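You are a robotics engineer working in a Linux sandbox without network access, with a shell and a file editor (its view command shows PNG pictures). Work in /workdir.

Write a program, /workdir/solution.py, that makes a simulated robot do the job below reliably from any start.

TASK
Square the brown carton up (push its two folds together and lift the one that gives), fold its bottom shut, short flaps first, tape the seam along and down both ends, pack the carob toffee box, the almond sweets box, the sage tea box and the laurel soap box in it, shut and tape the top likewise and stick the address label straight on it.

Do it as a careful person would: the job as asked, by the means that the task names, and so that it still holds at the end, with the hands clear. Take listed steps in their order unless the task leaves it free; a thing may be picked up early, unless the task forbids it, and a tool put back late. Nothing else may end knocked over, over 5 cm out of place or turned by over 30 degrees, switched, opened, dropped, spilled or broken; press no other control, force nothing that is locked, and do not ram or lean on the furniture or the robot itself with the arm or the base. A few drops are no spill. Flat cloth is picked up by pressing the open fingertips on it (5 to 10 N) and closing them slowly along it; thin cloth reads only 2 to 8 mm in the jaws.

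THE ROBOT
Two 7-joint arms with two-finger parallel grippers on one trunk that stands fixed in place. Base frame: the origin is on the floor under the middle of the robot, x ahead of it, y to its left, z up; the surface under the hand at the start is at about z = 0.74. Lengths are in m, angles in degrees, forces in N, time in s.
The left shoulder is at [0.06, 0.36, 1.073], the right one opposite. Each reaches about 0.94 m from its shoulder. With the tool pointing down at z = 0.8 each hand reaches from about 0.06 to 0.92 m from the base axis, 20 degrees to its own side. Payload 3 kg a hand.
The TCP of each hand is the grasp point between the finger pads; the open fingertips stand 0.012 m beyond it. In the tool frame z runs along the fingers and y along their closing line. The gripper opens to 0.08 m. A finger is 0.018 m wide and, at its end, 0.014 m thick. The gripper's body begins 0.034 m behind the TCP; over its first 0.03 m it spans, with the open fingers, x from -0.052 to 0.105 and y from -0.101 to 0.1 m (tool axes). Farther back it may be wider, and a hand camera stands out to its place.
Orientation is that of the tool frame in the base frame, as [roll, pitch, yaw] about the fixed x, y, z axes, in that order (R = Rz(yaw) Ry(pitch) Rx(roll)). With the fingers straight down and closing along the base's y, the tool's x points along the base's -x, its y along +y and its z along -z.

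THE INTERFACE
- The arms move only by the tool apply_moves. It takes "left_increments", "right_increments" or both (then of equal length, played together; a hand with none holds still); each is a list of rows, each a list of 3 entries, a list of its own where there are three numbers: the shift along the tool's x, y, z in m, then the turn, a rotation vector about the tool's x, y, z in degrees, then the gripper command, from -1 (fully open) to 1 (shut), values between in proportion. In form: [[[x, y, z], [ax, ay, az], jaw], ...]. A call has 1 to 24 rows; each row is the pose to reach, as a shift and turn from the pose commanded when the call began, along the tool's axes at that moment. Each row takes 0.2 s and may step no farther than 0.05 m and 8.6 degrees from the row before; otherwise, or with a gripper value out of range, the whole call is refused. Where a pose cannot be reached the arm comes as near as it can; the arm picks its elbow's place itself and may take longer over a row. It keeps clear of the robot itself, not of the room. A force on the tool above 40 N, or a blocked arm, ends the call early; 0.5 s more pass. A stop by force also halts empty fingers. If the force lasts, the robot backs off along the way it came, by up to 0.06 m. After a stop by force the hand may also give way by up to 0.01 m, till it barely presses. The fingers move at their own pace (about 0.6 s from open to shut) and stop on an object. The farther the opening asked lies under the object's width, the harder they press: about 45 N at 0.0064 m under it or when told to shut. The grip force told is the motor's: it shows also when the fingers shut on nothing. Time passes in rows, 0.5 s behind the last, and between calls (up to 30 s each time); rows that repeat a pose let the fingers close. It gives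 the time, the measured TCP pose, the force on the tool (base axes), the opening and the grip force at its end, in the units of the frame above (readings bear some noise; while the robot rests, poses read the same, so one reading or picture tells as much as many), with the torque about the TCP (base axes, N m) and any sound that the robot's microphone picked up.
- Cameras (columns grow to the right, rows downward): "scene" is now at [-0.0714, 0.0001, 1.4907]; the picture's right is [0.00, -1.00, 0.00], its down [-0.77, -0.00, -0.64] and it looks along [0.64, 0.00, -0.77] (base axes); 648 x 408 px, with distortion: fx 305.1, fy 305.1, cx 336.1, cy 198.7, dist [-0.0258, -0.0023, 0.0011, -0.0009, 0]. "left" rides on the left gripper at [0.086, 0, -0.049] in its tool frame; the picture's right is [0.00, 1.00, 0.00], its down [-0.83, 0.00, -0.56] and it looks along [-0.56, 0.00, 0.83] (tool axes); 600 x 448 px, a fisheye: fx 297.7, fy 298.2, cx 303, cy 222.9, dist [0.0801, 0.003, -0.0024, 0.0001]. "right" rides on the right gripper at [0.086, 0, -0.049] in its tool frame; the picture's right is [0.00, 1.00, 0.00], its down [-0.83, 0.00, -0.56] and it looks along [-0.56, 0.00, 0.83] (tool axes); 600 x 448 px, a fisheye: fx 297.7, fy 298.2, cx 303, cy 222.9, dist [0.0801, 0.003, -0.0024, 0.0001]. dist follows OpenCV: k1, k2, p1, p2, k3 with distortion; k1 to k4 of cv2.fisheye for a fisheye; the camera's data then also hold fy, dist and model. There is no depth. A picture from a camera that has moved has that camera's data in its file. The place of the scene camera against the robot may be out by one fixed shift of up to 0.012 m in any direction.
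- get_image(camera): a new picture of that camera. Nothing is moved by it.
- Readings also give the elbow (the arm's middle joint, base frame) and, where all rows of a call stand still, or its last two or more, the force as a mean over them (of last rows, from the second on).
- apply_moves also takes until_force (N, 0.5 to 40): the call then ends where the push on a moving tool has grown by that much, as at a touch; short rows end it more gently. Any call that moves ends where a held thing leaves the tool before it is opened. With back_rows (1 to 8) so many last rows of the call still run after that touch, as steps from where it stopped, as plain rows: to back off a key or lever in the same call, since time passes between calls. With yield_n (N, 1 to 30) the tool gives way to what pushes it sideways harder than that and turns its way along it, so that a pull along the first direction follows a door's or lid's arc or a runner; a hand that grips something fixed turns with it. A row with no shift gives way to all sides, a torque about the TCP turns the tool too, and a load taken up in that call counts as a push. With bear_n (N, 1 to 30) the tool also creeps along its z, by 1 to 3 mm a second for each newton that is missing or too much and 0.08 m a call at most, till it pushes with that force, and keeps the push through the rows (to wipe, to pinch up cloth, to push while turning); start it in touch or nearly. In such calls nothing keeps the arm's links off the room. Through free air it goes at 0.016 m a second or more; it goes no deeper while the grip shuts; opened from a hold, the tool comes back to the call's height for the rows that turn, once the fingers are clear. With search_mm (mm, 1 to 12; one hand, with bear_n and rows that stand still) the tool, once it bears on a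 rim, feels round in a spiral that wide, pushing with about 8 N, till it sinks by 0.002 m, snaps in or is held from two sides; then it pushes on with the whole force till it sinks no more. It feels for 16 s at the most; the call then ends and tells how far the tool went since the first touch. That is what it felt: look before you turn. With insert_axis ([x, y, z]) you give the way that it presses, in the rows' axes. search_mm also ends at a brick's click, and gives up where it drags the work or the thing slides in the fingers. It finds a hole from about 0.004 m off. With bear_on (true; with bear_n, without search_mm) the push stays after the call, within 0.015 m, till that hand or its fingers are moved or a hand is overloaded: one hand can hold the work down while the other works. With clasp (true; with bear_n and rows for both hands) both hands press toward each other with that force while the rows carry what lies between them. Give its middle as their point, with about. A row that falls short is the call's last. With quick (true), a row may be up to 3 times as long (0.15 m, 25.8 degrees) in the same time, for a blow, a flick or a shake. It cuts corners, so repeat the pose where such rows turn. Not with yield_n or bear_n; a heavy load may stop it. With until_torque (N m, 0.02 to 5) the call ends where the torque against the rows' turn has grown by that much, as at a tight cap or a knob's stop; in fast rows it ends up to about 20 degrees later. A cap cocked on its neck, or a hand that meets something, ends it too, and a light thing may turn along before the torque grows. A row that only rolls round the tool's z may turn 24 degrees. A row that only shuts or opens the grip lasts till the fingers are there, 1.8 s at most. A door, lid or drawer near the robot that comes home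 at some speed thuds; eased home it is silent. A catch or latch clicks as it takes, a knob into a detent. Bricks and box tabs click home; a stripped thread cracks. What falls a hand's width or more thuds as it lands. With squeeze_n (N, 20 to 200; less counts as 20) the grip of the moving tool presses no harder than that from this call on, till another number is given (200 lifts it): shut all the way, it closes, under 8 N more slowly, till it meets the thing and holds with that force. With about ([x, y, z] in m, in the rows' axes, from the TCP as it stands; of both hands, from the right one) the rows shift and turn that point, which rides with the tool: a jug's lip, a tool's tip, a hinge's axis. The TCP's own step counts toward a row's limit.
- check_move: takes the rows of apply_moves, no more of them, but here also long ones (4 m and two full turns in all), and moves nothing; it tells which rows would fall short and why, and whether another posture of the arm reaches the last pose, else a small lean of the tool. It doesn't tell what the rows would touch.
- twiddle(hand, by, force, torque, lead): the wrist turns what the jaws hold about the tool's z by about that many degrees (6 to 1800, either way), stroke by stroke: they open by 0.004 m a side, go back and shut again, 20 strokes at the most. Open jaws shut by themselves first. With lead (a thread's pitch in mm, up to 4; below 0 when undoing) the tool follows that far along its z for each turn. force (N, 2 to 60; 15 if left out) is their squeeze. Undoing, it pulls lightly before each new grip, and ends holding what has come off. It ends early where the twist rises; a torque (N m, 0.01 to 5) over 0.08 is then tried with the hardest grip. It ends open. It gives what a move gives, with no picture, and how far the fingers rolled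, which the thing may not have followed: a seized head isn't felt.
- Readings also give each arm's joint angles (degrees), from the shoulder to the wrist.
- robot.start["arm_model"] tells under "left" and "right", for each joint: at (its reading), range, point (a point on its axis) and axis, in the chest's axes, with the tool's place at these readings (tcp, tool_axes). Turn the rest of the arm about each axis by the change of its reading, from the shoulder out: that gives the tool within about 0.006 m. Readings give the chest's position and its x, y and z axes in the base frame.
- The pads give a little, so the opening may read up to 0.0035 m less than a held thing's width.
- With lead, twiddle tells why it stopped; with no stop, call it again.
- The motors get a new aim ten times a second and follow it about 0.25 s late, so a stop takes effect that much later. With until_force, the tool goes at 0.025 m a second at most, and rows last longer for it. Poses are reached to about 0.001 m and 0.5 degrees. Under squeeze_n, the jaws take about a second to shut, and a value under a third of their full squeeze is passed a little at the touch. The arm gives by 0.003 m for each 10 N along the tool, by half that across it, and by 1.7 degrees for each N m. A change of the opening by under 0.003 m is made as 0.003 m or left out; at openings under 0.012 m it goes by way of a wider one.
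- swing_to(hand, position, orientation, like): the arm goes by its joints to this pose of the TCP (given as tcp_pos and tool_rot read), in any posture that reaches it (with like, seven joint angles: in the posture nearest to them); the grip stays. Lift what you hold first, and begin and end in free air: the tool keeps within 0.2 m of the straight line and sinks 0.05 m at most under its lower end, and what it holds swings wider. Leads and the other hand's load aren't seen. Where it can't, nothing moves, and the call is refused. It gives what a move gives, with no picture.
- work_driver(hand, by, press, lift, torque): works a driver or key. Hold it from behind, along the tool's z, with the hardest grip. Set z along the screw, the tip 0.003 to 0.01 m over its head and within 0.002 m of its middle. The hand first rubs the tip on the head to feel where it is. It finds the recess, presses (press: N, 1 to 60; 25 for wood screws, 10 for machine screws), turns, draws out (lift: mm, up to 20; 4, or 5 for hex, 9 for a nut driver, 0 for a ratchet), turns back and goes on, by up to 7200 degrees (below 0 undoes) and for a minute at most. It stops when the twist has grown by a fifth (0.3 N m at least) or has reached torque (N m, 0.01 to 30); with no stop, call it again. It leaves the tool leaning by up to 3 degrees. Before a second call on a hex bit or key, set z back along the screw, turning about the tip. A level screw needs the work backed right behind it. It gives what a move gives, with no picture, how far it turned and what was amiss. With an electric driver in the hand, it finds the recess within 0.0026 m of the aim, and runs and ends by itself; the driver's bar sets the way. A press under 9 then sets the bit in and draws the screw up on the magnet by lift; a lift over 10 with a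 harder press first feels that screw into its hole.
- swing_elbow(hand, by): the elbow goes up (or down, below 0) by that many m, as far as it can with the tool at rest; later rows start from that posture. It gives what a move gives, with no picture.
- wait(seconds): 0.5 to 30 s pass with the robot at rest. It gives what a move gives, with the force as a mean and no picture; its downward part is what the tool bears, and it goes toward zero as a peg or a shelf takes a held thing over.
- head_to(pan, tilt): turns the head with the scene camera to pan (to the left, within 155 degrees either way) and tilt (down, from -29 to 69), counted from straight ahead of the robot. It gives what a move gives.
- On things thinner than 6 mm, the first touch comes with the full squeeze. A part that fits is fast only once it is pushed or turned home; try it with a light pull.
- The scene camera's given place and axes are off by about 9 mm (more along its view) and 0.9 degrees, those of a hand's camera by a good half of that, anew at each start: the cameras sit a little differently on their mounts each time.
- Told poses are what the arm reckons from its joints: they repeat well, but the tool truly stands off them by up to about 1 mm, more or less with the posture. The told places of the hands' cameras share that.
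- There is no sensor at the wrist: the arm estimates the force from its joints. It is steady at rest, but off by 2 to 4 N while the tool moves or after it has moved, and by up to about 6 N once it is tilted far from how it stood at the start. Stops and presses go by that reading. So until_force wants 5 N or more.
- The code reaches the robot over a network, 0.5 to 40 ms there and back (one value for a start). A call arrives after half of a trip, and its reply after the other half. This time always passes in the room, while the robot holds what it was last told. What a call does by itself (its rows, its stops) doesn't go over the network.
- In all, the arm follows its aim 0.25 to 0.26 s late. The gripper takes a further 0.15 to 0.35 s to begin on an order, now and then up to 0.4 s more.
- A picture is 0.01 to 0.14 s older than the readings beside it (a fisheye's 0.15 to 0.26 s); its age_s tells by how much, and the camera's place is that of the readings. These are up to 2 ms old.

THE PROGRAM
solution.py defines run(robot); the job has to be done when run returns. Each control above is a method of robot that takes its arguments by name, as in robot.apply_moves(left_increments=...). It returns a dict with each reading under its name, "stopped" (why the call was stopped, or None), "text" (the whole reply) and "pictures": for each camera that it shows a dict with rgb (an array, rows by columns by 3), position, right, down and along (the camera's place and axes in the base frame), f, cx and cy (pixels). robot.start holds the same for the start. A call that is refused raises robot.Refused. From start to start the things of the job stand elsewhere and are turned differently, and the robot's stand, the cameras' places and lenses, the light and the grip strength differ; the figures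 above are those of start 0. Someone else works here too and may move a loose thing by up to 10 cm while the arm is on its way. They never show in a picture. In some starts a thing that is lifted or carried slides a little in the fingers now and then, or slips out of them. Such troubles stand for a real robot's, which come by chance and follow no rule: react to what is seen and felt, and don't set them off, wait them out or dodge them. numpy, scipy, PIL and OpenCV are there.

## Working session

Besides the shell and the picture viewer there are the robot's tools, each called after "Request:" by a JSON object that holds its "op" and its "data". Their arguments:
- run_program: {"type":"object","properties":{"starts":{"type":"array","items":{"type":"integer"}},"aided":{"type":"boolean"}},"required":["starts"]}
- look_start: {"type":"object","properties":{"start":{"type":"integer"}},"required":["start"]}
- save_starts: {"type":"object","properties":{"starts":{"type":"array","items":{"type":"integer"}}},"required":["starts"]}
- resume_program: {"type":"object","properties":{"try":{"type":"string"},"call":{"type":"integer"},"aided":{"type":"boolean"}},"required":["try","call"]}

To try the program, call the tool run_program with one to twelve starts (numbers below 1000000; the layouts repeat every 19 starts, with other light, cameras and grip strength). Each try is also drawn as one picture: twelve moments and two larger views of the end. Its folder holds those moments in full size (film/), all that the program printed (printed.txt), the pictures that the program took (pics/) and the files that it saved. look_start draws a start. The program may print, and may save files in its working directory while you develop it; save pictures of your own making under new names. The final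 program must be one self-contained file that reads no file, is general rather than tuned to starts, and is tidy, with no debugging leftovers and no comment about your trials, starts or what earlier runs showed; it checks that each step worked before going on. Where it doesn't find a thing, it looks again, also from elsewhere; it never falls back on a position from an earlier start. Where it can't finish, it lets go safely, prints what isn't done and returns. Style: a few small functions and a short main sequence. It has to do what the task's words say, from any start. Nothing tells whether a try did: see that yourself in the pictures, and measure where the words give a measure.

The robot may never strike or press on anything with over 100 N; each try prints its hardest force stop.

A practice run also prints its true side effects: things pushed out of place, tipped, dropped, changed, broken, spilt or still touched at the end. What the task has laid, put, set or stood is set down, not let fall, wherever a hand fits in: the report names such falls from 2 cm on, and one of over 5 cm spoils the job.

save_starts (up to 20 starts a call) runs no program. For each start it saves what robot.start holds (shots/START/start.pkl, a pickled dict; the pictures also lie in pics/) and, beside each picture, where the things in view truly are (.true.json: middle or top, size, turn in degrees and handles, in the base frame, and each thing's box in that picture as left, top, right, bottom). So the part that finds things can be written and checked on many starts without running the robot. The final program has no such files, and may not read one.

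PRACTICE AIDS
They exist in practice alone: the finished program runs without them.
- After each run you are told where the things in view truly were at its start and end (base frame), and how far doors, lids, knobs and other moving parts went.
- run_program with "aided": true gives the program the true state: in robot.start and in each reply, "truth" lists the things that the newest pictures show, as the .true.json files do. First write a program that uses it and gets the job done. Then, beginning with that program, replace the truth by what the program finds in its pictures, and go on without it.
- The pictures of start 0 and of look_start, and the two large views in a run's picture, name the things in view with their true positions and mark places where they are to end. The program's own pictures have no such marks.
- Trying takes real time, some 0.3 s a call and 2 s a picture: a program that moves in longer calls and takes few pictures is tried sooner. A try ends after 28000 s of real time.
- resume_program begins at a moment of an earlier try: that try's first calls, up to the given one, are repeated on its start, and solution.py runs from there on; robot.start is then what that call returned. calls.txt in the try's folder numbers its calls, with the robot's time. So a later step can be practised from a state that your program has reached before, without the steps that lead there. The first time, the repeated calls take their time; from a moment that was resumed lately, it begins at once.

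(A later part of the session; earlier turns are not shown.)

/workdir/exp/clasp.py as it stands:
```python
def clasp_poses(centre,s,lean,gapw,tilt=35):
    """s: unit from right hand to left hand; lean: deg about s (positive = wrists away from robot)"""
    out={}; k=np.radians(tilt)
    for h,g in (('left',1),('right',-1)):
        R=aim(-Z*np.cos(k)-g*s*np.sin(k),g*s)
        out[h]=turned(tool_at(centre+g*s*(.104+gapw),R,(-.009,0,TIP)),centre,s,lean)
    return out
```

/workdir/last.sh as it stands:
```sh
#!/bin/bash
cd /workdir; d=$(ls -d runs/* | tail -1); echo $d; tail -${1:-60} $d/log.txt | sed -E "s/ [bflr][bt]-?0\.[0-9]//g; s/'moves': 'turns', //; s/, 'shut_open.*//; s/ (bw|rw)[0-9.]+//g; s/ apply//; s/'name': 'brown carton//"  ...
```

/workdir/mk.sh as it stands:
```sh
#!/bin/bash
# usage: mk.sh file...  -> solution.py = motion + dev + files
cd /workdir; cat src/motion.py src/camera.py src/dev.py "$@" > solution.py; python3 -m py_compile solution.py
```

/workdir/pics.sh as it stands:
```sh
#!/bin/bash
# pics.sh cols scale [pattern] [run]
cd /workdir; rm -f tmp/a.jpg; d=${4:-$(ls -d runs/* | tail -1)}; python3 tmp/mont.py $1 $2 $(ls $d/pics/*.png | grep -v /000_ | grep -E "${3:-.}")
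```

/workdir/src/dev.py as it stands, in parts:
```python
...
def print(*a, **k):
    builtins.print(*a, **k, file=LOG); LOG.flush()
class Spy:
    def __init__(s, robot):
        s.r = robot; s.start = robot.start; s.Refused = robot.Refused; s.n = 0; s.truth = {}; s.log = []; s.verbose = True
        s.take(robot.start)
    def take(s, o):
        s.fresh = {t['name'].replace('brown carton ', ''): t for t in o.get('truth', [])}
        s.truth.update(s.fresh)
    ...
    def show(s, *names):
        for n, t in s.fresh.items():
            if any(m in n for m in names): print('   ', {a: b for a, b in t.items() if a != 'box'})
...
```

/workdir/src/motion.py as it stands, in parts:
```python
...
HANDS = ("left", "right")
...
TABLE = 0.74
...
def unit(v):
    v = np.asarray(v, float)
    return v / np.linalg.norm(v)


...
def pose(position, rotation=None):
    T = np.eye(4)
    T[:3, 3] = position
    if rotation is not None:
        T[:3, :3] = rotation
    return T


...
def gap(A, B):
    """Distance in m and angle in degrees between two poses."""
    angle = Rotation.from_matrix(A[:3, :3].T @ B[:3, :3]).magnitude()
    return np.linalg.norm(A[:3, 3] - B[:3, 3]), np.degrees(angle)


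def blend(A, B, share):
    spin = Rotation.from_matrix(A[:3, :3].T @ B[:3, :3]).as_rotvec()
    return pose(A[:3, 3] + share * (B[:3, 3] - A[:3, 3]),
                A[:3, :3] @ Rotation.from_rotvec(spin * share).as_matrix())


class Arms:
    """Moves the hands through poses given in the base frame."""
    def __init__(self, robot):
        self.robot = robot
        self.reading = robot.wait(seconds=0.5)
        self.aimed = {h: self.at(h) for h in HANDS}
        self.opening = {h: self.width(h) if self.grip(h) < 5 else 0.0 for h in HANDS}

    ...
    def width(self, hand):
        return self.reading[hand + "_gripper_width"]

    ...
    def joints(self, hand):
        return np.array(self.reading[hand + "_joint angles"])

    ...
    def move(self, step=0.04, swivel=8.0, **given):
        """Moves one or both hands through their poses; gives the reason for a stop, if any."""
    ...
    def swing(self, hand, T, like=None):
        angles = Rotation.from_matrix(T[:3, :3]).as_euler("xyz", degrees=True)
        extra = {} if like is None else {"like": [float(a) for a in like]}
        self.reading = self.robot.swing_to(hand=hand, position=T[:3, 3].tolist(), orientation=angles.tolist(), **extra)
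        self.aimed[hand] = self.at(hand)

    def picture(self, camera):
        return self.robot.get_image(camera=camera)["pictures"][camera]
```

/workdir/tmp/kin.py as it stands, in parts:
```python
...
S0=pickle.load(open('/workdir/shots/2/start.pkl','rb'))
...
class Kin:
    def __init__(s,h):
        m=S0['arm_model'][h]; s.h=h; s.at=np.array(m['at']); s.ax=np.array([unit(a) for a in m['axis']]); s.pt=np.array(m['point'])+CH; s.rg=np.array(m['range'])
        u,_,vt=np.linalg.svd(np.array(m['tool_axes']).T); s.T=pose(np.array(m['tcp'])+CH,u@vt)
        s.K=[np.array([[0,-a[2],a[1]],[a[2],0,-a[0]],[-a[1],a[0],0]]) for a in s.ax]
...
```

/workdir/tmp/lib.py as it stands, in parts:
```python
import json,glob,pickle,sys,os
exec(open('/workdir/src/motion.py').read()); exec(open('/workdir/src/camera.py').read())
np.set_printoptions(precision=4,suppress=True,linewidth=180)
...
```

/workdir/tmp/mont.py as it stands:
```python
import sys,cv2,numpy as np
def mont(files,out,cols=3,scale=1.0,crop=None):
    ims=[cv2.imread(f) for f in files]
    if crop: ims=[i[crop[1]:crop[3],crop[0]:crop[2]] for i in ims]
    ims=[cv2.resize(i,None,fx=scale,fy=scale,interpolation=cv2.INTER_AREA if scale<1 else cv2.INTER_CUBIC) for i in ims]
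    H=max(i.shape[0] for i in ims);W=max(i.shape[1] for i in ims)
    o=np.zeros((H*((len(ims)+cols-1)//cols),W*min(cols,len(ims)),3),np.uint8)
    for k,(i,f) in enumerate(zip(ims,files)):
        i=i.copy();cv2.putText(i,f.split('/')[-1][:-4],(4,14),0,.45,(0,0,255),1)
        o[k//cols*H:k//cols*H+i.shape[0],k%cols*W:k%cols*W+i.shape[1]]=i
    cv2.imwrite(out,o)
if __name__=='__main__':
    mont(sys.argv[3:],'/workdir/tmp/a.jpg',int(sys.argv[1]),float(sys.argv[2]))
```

```bash
cd /workdir && cat > src/reach.py <<'E'


def between(poses, step=0.025, swivel=5.0):
    """The poses with as many put in between as keep the steps short."""
    out = [poses[0]]
    for A, B in zip(poses, poses[1:]):
        distance, angle = gap(A, B)
        count = int(np.ceil(max(1e-3, distance / step, angle / swivel)))
        out += [blend(A, B, (i + 1) / count) for i in range(count)]
    return out


def clearance(balls, blocks):
    """Least distance of balls (x, y, z, radius along the last axis) from upright blocks (pose, half sizes)."""
    least = np.full(balls.shape[:-2], 1.0)
    for place, half in blocks:
        over = np.abs((balls[..., :3] - place[:3, 3]) @ place[:3, :3]) - half
        distance = np.linalg.norm(np.maximum(over, 0), axis=-1) + np.minimum(over.max(-1), 0)
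        least = np.minimum(least, (distance - balls[..., 3]).min(-1))
    return least


class Linkage:
    """Kinematics of one arm, for many postures at once."""

    def __init__(self, start, hand):
        model = start["arm_model"][hand]
        chest = pose(start["chest position"], np.array(start["chest axes"]).T)
        self.zero = np.array(model["at"], float)
        self.limits = np.array(model["range"], float).T
        self.axes = np.array([unit(chest[:3, :3] @ a) for a in model["axis"]])
        self.points = np.array(model["point"]) @ chest[:3, :3].T + chest[:3, 3]
        self.tool = chest @ pose(model["tcp"], Rotation.from_matrix(np.array(model["tool_axes"]).T).as_matrix())
        self.cross = np.array([np.cross(np.eye(3), a) for a in self.axes])

    def forward(self, q):
        """Tool position, tool rotation, and each joint's axis and point."""
        angle = np.radians(q - self.zero)[..., None, None]
        spins = np.eye(3) + np.sin(angle) * self.cross + (1 - np.cos(angle)) * (self.cross @ self.cross)
        R, t, axes, points = np.tile(np.eye(3), (len(q), 1, 1)), np.zeros((len(q), 3)), [], []
        for i in range(7):
            axes.append(R @ self.axes[i])
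            points.append(R @ self.points[i] + t)
            R = R @ spins[:, i]
            t = points[-1] - R @ self.points[i]
        return R @ self.tool[:3, 3] + t, R @ self.tool[:3, :3], np.stack(axes, 1), np.stack(points, 1)

    def toward(self, q, T, rounds):
        """Least joint motion toward a tool pose, as the arm makes it; also what is left of the way."""
        for _ in range(rounds):
            p, R, axes, points = self.forward(q)
            miss = np.hstack([T[:3, 3] - p, Rotation.from_matrix(T[:3, :3] @ R.transpose(0, 2, 1)).as_rotvec()])
            J = np.concatenate([np.cross(axes, p[:, None] - points), axes], 2)
            step = J @ np.linalg.solve(J.transpose(0, 2, 1) @ J + 1e-4 * np.eye(6), miss[..., None])
            step = np.degrees(step[..., 0])
            q = np.clip(q + step * np.minimum(1, 15 / (np.abs(step).max(1, keepdims=True) + 1e-9)), *self.limits)
        return q, np.linalg.norm(miss * [1, 1, 1, 0.2, 0.2, 0.2], axis=1)

    def balls(self, q):
        """Balls that wrap the arm from the elbow to the flange."""
        p, R, _, points = self.forward(q)
        elbow, wrist, z = points[:, 3], points[:, 4], R[:, :, 2]
        parts = [(elbow + s * (wrist - elbow), r) for s, r in ((0, 0.08), (0.25, 0.07), (0.5, 0.07), (0.75, 0.085), (1, 0.085))]
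        parts += [(p - back * z, r) for back, r in ((0.22, 0.06), (0.17, 0.055), (0.12, 0.055))]
        return np.stack([np.column_stack([c, np.full(len(q), r)]) for c, r in parts], 1)

    def follow(self, q, path, blocks):
        """Postures along a path from each first posture, and a mark for each: above 0 is safe, 1 is ample."""
        track, mark = [], np.ones(len(q))
        for T in between(path):
            before = q
            q, miss = self.toward(q, T, 3)
            room = np.minimum(q - self.limits[0], self.limits[1] - q).min(1)
            free = clearance(self.balls(q), blocks)
            mark = np.min([mark, (room - 1) / 15, 1 - miss / 0.002, free / 0.04, 2 - np.abs(q - before).max(1) / 15], 0)
            track.append(q)
        return np.stack(track, 1), mark

    def postures(self, T, count=120):
        """Postures of all kinds that put the tool at a pose."""
        low, high = [-100, -50, -100, 60, -160, 0, -205], [100, 70, 100, 165, 160, 130, 115]
        q, miss = self.toward(np.random.default_rng(0).uniform(low, high, (count, 7)), T, 30)
        return q[miss < 0.001]

    def best(self, path, blocks, now):
        """The posture to begin a path in, and its mark."""
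        q = self.postures(path[0])
        if not len(q):
            return now, -9.0
        track, mark = self.follow(q, path, blocks)
        elbows = self.forward(track.reshape(-1, 7))[3][:, 3].reshape(len(q), -1, 3)
        worth = mark - 0.001 * np.abs(q - now).sum(1) - 4 * np.maximum(0, 1.25 - elbows[..., 2].min(1))
        return q[worth.argmax()], mark[worth.argmax()]
E
python3 - <<'E'
s=open('/workdir/src/motion.py').read()
s=s.replace('''        self.opening = {h: self.width(h)''','''        self.links = {h: Linkage(getattr(robot, "first", robot.start), h) for h in HANDS}
        self.blocks = [(pose([0.6, 0, TABLE - 0.1]), np.array([0.4, 1.0, 0.1]))]
        self.opening = {h: self.width(h)''')
s=s.replace('''    def picture(self, camera):''','''    def ready(self, hand, path):
        """Brings a hand to the start of a path, in a posture that can follow all of it."""
        link, now = self.links[hand], self.joints(hand)
        direct = link.follow(now[None], [self.aimed[hand]] + path, self.blocks)[1][0]
        like, mark = (None, direct) if direct > 0.6 else link.best(path, self.blocks, now)
        print("ready", hand, "direct %.2f best %.2f" % (direct, mark), like if like is None else like.round())
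        if direct >= mark - 0.1:
            self.move(**{hand: path[0]})
        else:
            self.swing(hand, path[0], like)

    def picture(self, camera):''')
open('/workdir/src/motion.py','w').write(s)
import pickle
st=pickle.load(open('/workdir/shots/4/start.pkl','rb'))
d=open('/workdir/src/dev.py').read()
d=d.replace("        s.take(robot.start)\n","        s.take(robot.start)\n        s.first = robot.start if 'arm_model' in robot.start else MODEL\n")
d+="\nMODEL="+repr({k:st[k] for k in ('arm_model','chest position','chest axes')})+"\n"
open('/workdir/src/dev.py','w').write(d)
E
sed -i 's/src\/motion.py src\/camera.py/src\/motion.py src\/reach.py src\/camera.py/' mk.sh
sed -i "s#exec(open('/workdir/src/camera.py').read())#exec(open('/workdir/src/reach.py').read()); exec(open('/workdir/src/camera.py').read())#" tmp/lib.py
cat > tmp/t.py <<'E'
exec(open('tmp/kin.py').read()); exec(open('exp/clasp.py').read())
import time
LK={h:Linkage(S0,h) for h in HANDS}; B=[(pose([0.6, 0, TABLE - 0.1]), np.array([0.4, 1.0, 0.1]))]
for c in ([.41,-.14],[.47,-.2],[.38,-.25],[.52,-.25],[.35,-.2]):
  for l0 in (-30,-20):
    for h in HANDS:
        w=[clasp_poses(np.array([*c,z]),Y,l,g)[h] for z,l,g in ((1.0,0,.08),(.82,l0,.03),(.82,l0,0),(.9,l0,0),(.9,l0+45,0),(.9,l0+90,0),(.865,l0+90,0),(.865,l0+90,.03),(1.05,30,.08))]
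        t=time.time(); q,m=LK[h].best(w,B,np.array(S0[h+'_joint angles'])); print(c,l0,h,q.round(),'%.2f'%m,'%.2fs'%(time.time()-t))
E
python3 tmp/t.py
```

```text
[0.41, -0.14] -30 left [ 67. -17. -30. 152.  44.  28. -90.] 0.60 0.41s
[0.41, -0.14] -30 right [  17.  -29.  -29.  158.   26.   56. -114.] 0.23 0.31s
[0.41, -0.14] -20 left [ 45. -15.  -9. 151.  52.  33. -96.] 0.96 0.19s
[0.41, -0.14] -20 right [  -3.  -26.   -8.  157.   36.   61. -122.] 0.46 0.21s
[0.47, -0.2] -30 left [ 68.  -1. -30. 136.  53.  34. -94.] 0.96 0.14s
[0.47, -0.2] -30 right [  32.  -18.  -49.  145.   23.   59. -118.] 0.74 0.14s
[0.47, -0.2] -20 left [ 46.  -1.  -9. 136.  53.  34. -95.] 0.97 0.14s
[0.47, -0.2] -20 right [  -4.  -12.  -14.  144.   34.   64. -127.] 0.99 0.14s
[0.38, -0.25] -30 left [ 98.  -9. -46. 144.  47.  20. -81.] 0.81 0.14s
[0.38, -0.25] -30 right [ -28.  -22.   -3.  153.   30.   72. -136.] 0.03 0.18s
[0.38, -0.25] -20 left [ 73.  -7. -22. 143.  54.  23. -85.] 0.96 0.14s
[0.38, -0.25] -20 right [ -33.  -22.    2.  153.   32.   73. -137.] 0.20 0.14s
[0.52, -0.25] -30 left [ 70.  12. -33. 122.  58.  40. -95.] 0.97 0.13s
[0.52, -0.25] -30 right [  -2.   -1.  -20.  131.   34.   69. -130.] 0.84 0.13s
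[0.52, -0.25] -20 left [ 48.  10. -10. 122.  53.  37. -92.] 0.97 0.15s
[0.52, -0.25] -20 right [ -21.   -1.   -2.  131.   35.   69. -130.] 1.00 0.16s
[0.35, -0.2] -30 left [ -27.  -49.   69.  150.   89.   67. -102.] 0.96 0.15s
[0.35, -0.2] -30 right [ -34.  -33.    8.  161.   37.   74. -135.] -32.87 0.14s
[0.35, -0.2] -20 left [ 71. -17. -20. 154.  49.  21. -84.] 0.91 0.16s
[0.35, -0.2] -20 right [ -79.  -49.   49.  158.   55.   96. -153.] -12.29 0.15s
```

```bash
cd /workdir
cat > exp/e9.py <<'E'
def main(r):
    a=Arms(r); r.verbose=2
    a.opening.update(left=.05,right=.05)
    c=np.array([.41,-.141,.819]); g=np.array([.45,-.16,.8645])
    P=lambda p,l,w:clasp_poses(p,Y,l,w)
    way=[P(c+Z*.2,0,.08),P(c+Z*.02,-20,.04),P(c,-20,.02),P(c,-20,-.003),P(c+Z*.08,-20,-.003),P(g+Z*.035,25,-.003),P(g+Z*.025,70,-.003),P(g,70,-.003),P(g,70,.03),P(g+Z*.2,30,.08)]
    for h in HANDS: a.ready(h,[w[h] for w in way])
    for w,st in zip(way[1:],(.04,.01,.004,.015,.015,.015,.004,.005,.04)):
        if a.move(**w,step=st,swivel=6): return
        if st==.004: r.show('wall')
    a.picture('scene'); r.show('bottom flap','top flap')
E
./mk.sh exp/clasp.py exp/e9.py
```

```text
(no output)
```

Request:
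{"op": "resume_program", "data": {"try": "runs/022_start4", "call": 57, "aided": true}}

```text
start 4: the program ran to its end; ended at 152 s after 13 calls; force stops 0; side effects: none; picture: runs/023_start4/film.png
truly, at the start (base frame, m): brown carton middle [0.405, -0.125, 0.742], turned -90.0 degrees; carob toffee box middle [0.296, 0.278, 0.756], turned 166.0 degrees; brown carton inside top [0.365, -0.125, 0.818], turned -90.0 degrees; almond sweets box middle [0.301, 0.123, 0.758], turned -172.0 degrees; sage tea box middle [0.426, 0.055, 0.76], turned -107.0 degrees; laurel soap box middle [0.419, 0.171, 0.755], turned 22.0 degrees; address label middle [0.535, 0.13, 0.815], turned -90.0 degrees; brown carton back top flap middle [0.489, -0.275, 0.751], turned to 0.0 degrees (shut 90.0, open 0.0); brown carton front top flap middle [0.489, -0.125, 0.742], turned to 0.0 degrees (shut 90.0, open 0.0); brown carton back wall middle [0.405, -0.275, 0.751], turned to 178.0 degrees (shut 90.0, open 0.0); brown carton left top flap middle [0.485, -0.1, 0.748], turned to 0.0 degrees (shut 90.0, open 0.0); brown carton left wall middle [0.405, -0.1, 0.748], turned to 2.0 degrees (shut 90.0, open 0.0); leaflet middle [0.809, -0.2, 0.873], turned -90.0 degrees; brown carton back bottom flap middle [0.321, -0.275, 0.751], turned to 0.0 degrees (shut 90.0, open 0.0); label feeder middle [0.561, 0.13, 0.777], turned -90.0 degrees; brown carton front bottom flap middle [0.321, -0.125, 0.742], turned to 0.0 degrees (shut 90.0, open 0.0)
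truly, at the end (base frame, m): brown carton middle [0.373, -0.16, 0.861], turned -89.0 degrees; carob toffee box middle [0.296, 0.278, 0.756], turned 166.0 degrees; brown carton inside top [0.45, -0.159, 0.901], turned -89.0 degrees; almond sweets box middle [0.42, 0.371, 0.758], turned -180.0 degrees; sage tea box middle [0.52, 0.331, 0.76], turned 0.0 degrees; laurel soap box middle [0.62, 0.33, 0.755], turned 0.0 degrees; address label middle [0.535, 0.131, 0.815], turned -90.0 degrees; brown carton right bottom flap middle [0.451, -0.262, 0.941], turned to 0.0 degrees (shut 90.0, open 0.0); brown carton left bottom flap middle [0.449, -0.058, 0.941], turned to -0.0 degrees (shut 90.0, open 0.0); brown carton right wall middle [0.451, -0.262, 0.861], turned to 89.3 degrees (shut 90.0, open 0.0); brown carton left wall middle [0.449, -0.058, 0.861], turned to 89.3 degrees (shut 90.0, open 0.0); brown carton back bottom flap middle [0.527, -0.16, 0.945], turned to 0.0 degrees (shut 90.0, open 0.0); brown carton front bottom flap middle [0.373, -0.16, 0.945], turned to 0.4 degrees (shut 90.0, open 0.0); brown carton back wall middle [0.527, -0.16, 0.861], turned to 90.7 degrees (shut 90.0, open 0.0); brown carton right top flap middle [0.451, -0.262, 0.782], turned to 0.0 degrees (shut 90.0, open 0.0); brown carton left top flap middle [0.449, -0.058, 0.782], turned to -0.0 degrees (shut 90.0, open 0.0)
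truly, parts that move: brown carton back top flap turns from 90 (shut) to 0 (open) degrees: 0 at the start, 0 to 0 on the way, 0 at the end; brown carton front top flap turns from 90 (shut) to 0 (open) degrees: 0 at the start, 0 to 0 on the way, 0 at the end; brown carton back wall turns from 90 (shut) to 0 (open) degrees: 178 at the start, 45 to 178 on the way, 90.7 at the end; brown carton left top flap turns from 90 (shut) to 0 (open) degrees: 0 at the start, 0 to 0 on the way, -0 at the end; brown carton left wall turns from 90 (shut) to 0 (open) degrees: 2 at the start, 2 to 135 on the way, 89.3 at the end; brown carton back bottom flap turns from 90 (shut) to 0 (open) degrees: 0 at the start, 0 to 0 on the way, 0 at the end; brown carton front bottom flap turns from 90 (shut) to 0 (open) degrees: 0 at the start, 0 to 0.4 on the way, 0.4 at the end; brown carton right wall turns from 90 (shut) to 0 (open) degrees: 135 at the start, 77.6 to 135 on the way, 89.3 at the end
```

```bash
cd /workdir && W=210 ./last.sh 80; ./pics.sh 1 1.3 'scene'
```

```text
runs/023_start4
#1 127s wait L[0.406 0.128 0.907] F[-0.6 1.4 -0.3] w40 R[0.407 -0.343 0.992] F[-1.1 -1.7 -0.5] w40 lw81.5
ready left direct -2.29 best 0.96 [ 51. -18. -15. 151.  46.  33. -90.]
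#2 133s swing L[0.410 0.057 1.023] F[1.2 0.8 0.5] w40 q[50 -18 -13 151 46 33 -91] lw81.5
ready right direct 0.23 best 0.48 [   1.  -28.  -13.  156.   32.   62. -118.]
#3 136s swing R[0.410 -0.339 1.024] F[-1.8 -2.1 1.0] w40 q[2 -28 -13 156 32 62 -118] lw81.5
#4 138s L[0.407 0.017 0.844] F[1.4 1.3 2.1] w50 q[63 15 -15 140 134 19 -178] R[0.409 -0.298 0.844] F[-2.8 -1.5 -0.9] w50 q[22 -1 -19 162 96 34 -183] lw81.5
#5 139s L[0.407 -0.003 0.823] F[-0.3 1.6 1.1] w50 q[64 20 -15 136 138 20 -180] R[0.409 -0.279 0.823] F[-1.3 -2.1 0.7] w50 q[23 4 -17 160 104 35 -188] lw81.5
#6 140s L[0.407 -0.022 0.824] F[1.1 12.7 0.1] w50 q[65 21 -14 134 138 19 -179] R[0.408 -0.259 0.824] F[-3.2 -11.2 -0.8] w50 q[25 5 -15 160 107 35 -188] lw89.7
    { left wall', 'centre': [0.409, -0.038, 0.819], 'axis': [-1.0, -0.01, 0.0], 'pivot': [0.409, -0.04, 0.894], 'now': 89.7
    { right wall', 'centre': [0.411, -0.242, 0.819], 'axis': [-1.0, -0.01, 0.0], 'pivot': [0.411, -0.24, 0.744], 'now': 89.7
    { back wall', 'centre': [0.41, -0.14, 0.896], 'axis': [-1.0, -0.01, 0.0], 'pivot': [0.411, -0.24, 0.894], 'now': 90.3
#7 142s L[0.408 -0.022 0.904] F[1.2 9.7 -1.7] w50 q[63 9 -10 137 123 11 -164] R[0.409 -0.259 0.904] F[-1.7 -12.7 -1.3] w50 q[24 -14 -14 166 86 28 -164] lw89.8
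#8 144s L[0.453 -0.041 0.904] F[-0.2 10.2 0.6] w50 q[48 19 -13 124 63 55 -92] R[0.453 -0.278 0.904] F[-2.4 -11.4 1.1] w50 q[15 6 -17 140 40 67 -111] lw89.9
#9 146s L[0.455 -0.042 0.891] F[0.3 7.1 -0.4] w50 q[36 40 -11 102 65 97 -70] R[0.456 -0.278 0.891] F[-1.9 -9.4 1.7] w50 q[9 32 -15 114 37 107 -89] lw89.5
#10 148s L[0.455 -0.042 0.866] F[0.3 7.9 1.2] w50 q[37 43 -12 101 66 97 -72] R[0.455 -0.279 0.866] F[-2.8 -11.1 1.8] w50 q[8 36 -14 113 37 105 -90] lw89.5
    { left wall', 'centre': [0.45, -0.058, 0.863], 'axis': [-0.02, 0.0, 1.0], 'pivot': [0.525, -0.06, 0.864], 'now': 89.5
    { right wall', 'centre': [0.451, -0.262, 0.863], 'axis': [-0.02, 0.0, 1.0], 'pivot': [0.376, -0.26, 0.862], 'now': 89.5
    { back wall', 'centre': [0.527, -0.16, 0.864], 'axis': [-0.02, 0.0, 1.0], 'pivot': [0.525, -0.26, 0.864], 'now': 90.5
#11 150s L[0.451 -0.017 0.869] F[-1.0 -11.6 3.4] w50 q[36 42 -12 102 62 99 -74] R[0.455 -0.308 0.866] F[-3.7 -0.6 0.9] w50 q[6 36 -15 112 34 106 -92] lw89.3
#12 152s L[0.453 0.039 1.069] F[-0.3 -0.8 0.5] w50 q[41 -2 -16 126 46 73 -76] R[0.453 -0.358 1.068] F[-1.0 -3.3 0.9] w50 q[5 -7 -19 128 26 94 -100] lw89.3
#13 pic scene lw89.3
    { right bottom flap', 'centre': [0.451, -0.262, 0.941], 'handles': [[0.427, -0.262, 0.971]], 'axis': [-1.0, 0.0, 0.0], 'pivot': [0.451, -0.262, 0.903], 'now': 0.0
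    { left bottom flap', 'centre': [0.449, -0.058, 0.941], 'handles': [[0.473, -0.058, 0.971]], 'axis': [1.0, 0.0, 0.0], 'pivot': [0.449, -0.058, 0.903], 'now': -0.0
    { back bottom flap', 'centre': [0.527, -0.16, 0.945], 'handles': [[0.527, -0.192, 0.975]], 'axis': [0.01, -1.0, 0.0], 'pivot': [0.527, -0.16, 0.907], 'now': 0.0
    { front bottom flap', 'centre': [0.373, -0.16, 0.945], 'handles': [[0.373, -0.128, 0.975]], 'axis': [-0.01, 1.0, 0.0], 'pivot': [0.373, -0.16, 0.907], 'now': 0.4
    { right top flap', 'centre': [0.451, -0.262, 0.782], 'handles': [[0.451, -0.262, 0.752]], 'axis': [1.0, 0.0, 0.0], 'pivot': [0.451, -0.262, 0.82], 'now': 0.0
    { left top flap', 'centre': [0.449, -0.058, 0.782], 'handles': [[0.449, -0.058, 0.752]], 'axis': [-1.0, 0.0, 0.0], 'pivot': [0.449, -0.058, 0.82], 'now': -0.0
END 13
```

```bash
cd /workdir && ls && ls runs exp src tmp
```

```text
__pycache__
exp
last.sh
mk.sh
pics
pics.sh
runs
shots
solution.py
src
start0
tmp
exp:
clasp.py
e1.py
e2.py
e3.py
e4.py
e5.py
e6.py
e7.py
e8.py
e9.py
gun.py
open.py

runs:
002_start2
003_start4
004_start4
005_start4
006_start4
007_start4
008_start4
009_start4
010_start4
011_start4
012_start4
013_start2
014_start2
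015_start2
016_start3
017_start3
018_start3
019_start3
020_start3
021_start4
022_start4
023_start4

src:
camera.py
dev.py
motion.py
reach.py

tmp:
a.jpg
b.jpg
kin.py
lib.py
mont.py
ov0.png
ov1.png
ov2.png
ov3.png
t.py
```

```bash
cd /workdir && cat src/motion.py && cat src/reach.py
```

```text
import numpy as np
from scipy.spatial.transform import Rotation

HANDS = ("left", "right")
X, Y, Z = np.eye(3)
TABLE = 0.74
TIP = 0.012


class Failed(Exception):
    """A step of the job did not work."""


def unit(v):
    v = np.asarray(v, float)
    return v / np.linalg.norm(v)


def turn(axis, degrees):
    return Rotation.from_rotvec(unit(axis) * np.radians(degrees)).as_matrix()


def pose(position, rotation=None):
    T = np.eye(4)
    T[:3, 3] = position
    if rotation is not None:
        T[:3, :3] = rotation
    return T


def aim(fingers, camera):
    """Tool rotation with the fingers along one direction and the camera toward another."""
    z = unit(fingers)
    x = unit(np.asarray(camera, float) - z * np.dot(camera, z))
    return np.column_stack([x, np.cross(z, x), z])


def shifted(T, shift):
    return pose(T[:3, 3] + shift, T[:3, :3])


def turned(T, point, axis, degrees):
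    R = turn(axis, degrees)
    return pose(point + R @ (T[:3, 3] - point), R @ T[:3, :3])


def tool_at(point, R, offset=(0, 0, TIP)):
    """Pose that brings a point of the tool (the fingertips, if not given) to a place."""
    return pose(np.asarray(point, float) - R @ np.asarray(offset, float), R)


def gap(A, B):
    """Distance in m and angle in degrees between two poses."""
    angle = Rotation.from_matrix(A[:3, :3].T @ B[:3, :3]).magnitude()
    return np.linalg.norm(A[:3, 3] - B[:3, 3]), np.degrees(angle)


def blend(A, B, share):
    spin = Rotation.from_matrix(A[:3, :3].T @ B[:3, :3]).as_rotvec()
    return pose(A[:3, 3] + share * (B[:3, 3] - A[:3, 3]),
                A[:3, :3] @ Rotation.from_rotvec(spin * share).as_matrix())


class Arms:
    """Moves the hands through poses given in the base frame."""

    def __init__(self, robot):
        self.robot = robot
        self.reading = robot.wait(seconds=0.5)
        self.aimed = {h: self.at(h) for h in HANDS}
        self.links = {h: Linkage(getattr(robot, "first", robot.start), h) for h in HANDS}
        self.blocks = [(pose([0.6, 0, TABLE - 0.1]), np.array([0.4, 1.0, 0.1]))]
        self.opening = {h: self.width(h) if self.grip(h) < 5 else 0.0 for h in HANDS}

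    def at(self, hand):
        R = Rotation.from_euler("xyz", self.reading[hand + "_tool_rot"], degrees=True)
        return pose(self.reading[hand + "_tcp_pos"], R.as_matrix())

    def width(self, hand):
        return self.reading[hand + "_gripper_width"]

    def grip(self, hand):
        return self.reading[hand + "_gripper_force"]

    def force(self, hand):
        return np.array(self.reading[hand + "_force"])

    def joints(self, hand):
        return np.array(self.reading[hand + "_joint angles"])

    def rest(self, seconds=0.5):
        self.reading = self.robot.wait(seconds=seconds)

    def rows(self, hand, path):
        back = np.linalg.inv(self.aimed[hand])
        jaw = float(np.clip(1 - self.opening[hand] / 0.04, -1, 1))
        steps = [back @ T for T in path]
        return [[s[:3, 3].tolist(), Rotation.from_matrix(s[:3, :3]).as_rotvec(degrees=True).tolist(), jaw]
                for s in steps]

    def fill(self, ways, step, swivel):
        """Cuts the legs between the given poses into rows."""
        paths = {h: [] for h in ways}
        last = {h: self.aimed[h] for h in ways}
        for k in range(max(len(w) for w in ways.values())):
            goal = {h: w[min(k, len(w) - 1)] for h, w in ways.items()}
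            gaps = [gap(last[h], goal[h]) for h in ways]
            count = int(np.ceil(max(1e-3, *(max(d / step, a / swivel) for d, a in gaps))))
            for h in ways:
                paths[h] += [blend(last[h], goal[h], (i + 1) / count) for i in range(count)]
            last = goal
        return paths

    def move(self, step=0.04, swivel=8.0, **given):
        """Moves one or both hands through their poses; gives the reason for a stop, if any."""
        ways = {h: given.pop(h) for h in HANDS if h in given}
        ways = {h: w if isinstance(w, list) else [w] for h, w in ways.items()}
        paths = self.fill(ways, step, swivel)
        for first in range(0, len(next(iter(paths.values()))), 24):
            parts = {h: p[first:first + 24] for h, p in paths.items()}
            rows = {h + "_increments": self.rows(h, p) for h, p in parts.items()}
            self.reading = self.robot.apply_moves(**rows, **given)
            stopped = self.reading["stopped"]
            for h, part in parts.items():
                off, askew = gap(self.at(h), part[-1])
                if not stopped and "bear_n" not in given and (off > 0.015 or askew > 6):
                    stopped = "fell short"
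                self.aimed[h] = self.at(h) if stopped or "bear_n" in given else part[-1]
            if stopped:
                return stopped
        return None

    def jaws(self, squeeze=None, **openings):
        self.opening.update(openings)
        extra = {"squeeze_n": squeeze} if squeeze else {}
        self.move(**{h: [self.aimed[h]] for h in openings}, **extra)

    def swing(self, hand, T, like=None):
        angles = Rotation.from_matrix(T[:3, :3]).as_euler("xyz", degrees=True)
        extra = {} if like is None else {"like": [float(a) for a in like]}
        self.reading = self.robot.swing_to(hand=hand, position=T[:3, 3].tolist(), orientation=angles.tolist(), **extra)
        self.aimed[hand] = self.at(hand)

    def ready(self, hand, path):
        """Brings a hand to the start of a path, in a posture that can follow all of it."""
        link, now = self.links[hand], self.joints(hand)
        direct = link.follow(now[None], [self.aimed[hand]] + path, self.blocks)[1][0]
        like, mark = (None, direct) if direct > 0.6 else link.best(path, self.blocks, now)
        print("ready", hand, "direct %.2f best %.2f" % (direct, mark), like if like is None else like.round())
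        if direct >= mark - 0.1:
            self.move(**{hand: path[0]})
        else:
            self.swing(hand, path[0], like)

    def picture(self, camera):
        return self.robot.get_image(camera=camera)["pictures"][camera]


def between(poses, step=0.025, swivel=5.0):
    """The poses with as many put in between as keep the steps short."""
    out = [poses[0]]
    for A, B in zip(poses, poses[1:]):
        distance, angle = gap(A, B)
        count = int(np.ceil(max(1e-3, distance / step, angle / swivel)))
        out += [blend(A, B, (i + 1) / count) for i in range(count)]
    return out


def clearance(balls, blocks):
    """Least distance of balls (x, y, z, radius along the last axis) from upright blocks (pose, half sizes)."""
    least = np.full(balls.shape[:-2], 1.0)
    for place, half in blocks:
        over = np.abs((balls[..., :3] - place[:3, 3]) @ place[:3, :3]) - half
        distance = np.linalg.norm(np.maximum(over, 0), axis=-1) + np.minimum(over.max(-1), 0)
        least = np.minimum(least, (distance - balls[..., 3]).min(-1))
    return least


class Linkage:
    """Kinematics of one arm, for many postures at once."""

    def __init__(self, start, hand):
        model = start["arm_model"][hand]
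        chest = pose(start["chest position"], np.array(start["chest axes"]).T)
        self.zero = np.array(model["at"], float)
        self.limits = np.array(model["range"], float).T
        self.axes = np.array([unit(chest[:3, :3] @ a) for a in model["axis"]])
        self.points = np.array(model["point"]) @ chest[:3, :3].T + chest[:3, 3]
        self.tool = chest @ pose(model["tcp"], Rotation.from_matrix(np.array(model["tool_axes"]).T).as_matrix())
        self.cross = np.array([np.cross(np.eye(3), a) for a in self.axes])

    def forward(self, q):
        """Tool position, tool rotation, and each joint's axis and point."""
        angle = np.radians(q - self.zero)[..., None, None]
        spins = np.eye(3) + np.sin(angle) * self.cross + (1 - np.cos(angle)) * (self.cross @ self.cross)
        R, t, axes, points = np.tile(np.eye(3), (len(q), 1, 1)), np.zeros((len(q), 3)), [], []
        for i in range(7):
            axes.append(R @ self.axes[i])
            points.append(R @ self.points[i] + t)
            R = R @ spins[:, i]
            t = points[-1] - R @ self.points[i]
        return R @ self.tool[:3, 3] + t, R @ self.tool[:3, :3], np.stack(axes, 1), np.stack(points, 1)

    def toward(self, q, T, rounds):
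        """Least joint motion toward a tool pose, as the arm makes it; also what is left of the way."""
        for _ in range(rounds):
            p, R, axes, points = self.forward(q)
            miss = np.hstack([T[:3, 3] - p, Rotation.from_matrix(T[:3, :3] @ R.transpose(0, 2, 1)).as_rotvec()])
            J = np.concatenate([np.cross(axes, p[:, None] - points), axes], 2)
            step = J @ np.linalg.solve(J.transpose(0, 2, 1) @ J + 1e-4 * np.eye(6), miss[..., None])
            step = np.degrees(step[..., 0])
            q = np.clip(q + step * np.minimum(1, 15 / (np.abs(step).max(1, keepdims=True) + 1e-9)), *self.limits)
        return q, np.linalg.norm(miss * [1, 1, 1, 0.2, 0.2, 0.2], axis=1)

    def balls(self, q):
        """Balls that wrap the arm from the elbow to the flange."""
        p, R, _, points = self.forward(q)
        elbow, wrist, z = points[:, 3], points[:, 4], R[:, :, 2]
        parts = [(elbow + s * (wrist - elbow), r) for s, r in ((0, 0.08), (0.25, 0.07), (0.5, 0.07), (0.75, 0.085), (1, 0.085))]
        parts += [(p - back * z, r) for back, r in ((0.22, 0.06), (0.17, 0.055), (0.12, 0.055))]
        return np.stack([np.column_stack([c, np.full(len(q), r)]) for c, r in parts], 1)

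    def follow(self, q, path, blocks):
        """Postures along a path from each first posture, and a mark for each: above 0 is safe, 1 is ample."""
        track, mark = [], np.ones(len(q))
        for T in between(path):
            before = q
            q, miss = self.toward(q, T, 3)
            room = np.minimum(q - self.limits[0], self.limits[1] - q).min(1)
            free = clearance(self.balls(q), blocks)
            mark = np.min([mark, (room - 1) / 15, 1 - miss / 0.002, free / 0.04, 2 - np.abs(q - before).max(1) / 15], 0)
            track.append(q)
        return np.stack(track, 1), mark

    def postures(self, T, count=120):
        """Postures of all kinds that put the tool at a pose."""
        low, high = [-100, -50, -100, 60, -160, 0, -205], [100, 70, 100, 165, 160, 130, 115]
        q, miss = self.toward(np.random.default_rng(0).uniform(low, high, (count, 7)), T, 30)
        return q[miss < 0.001]

    def best(self, path, blocks, now):
        """The posture to begin a path in, and its mark."""
        q = self.postures(path[0])
        if not len(q):
            return now, -9.0
        track, mark = self.follow(q, path, blocks)
        elbows = self.forward(track.reshape(-1, 7))[3][:, 3].reshape(len(q), -1, 3)
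        worth = mark - 0.001 * np.abs(q - now).sum(1) - 4 * np.maximum(0, 1.25 - elbows[..., 2].min(1))
        return q[worth.argmax()], mark[worth.argmax()]
```

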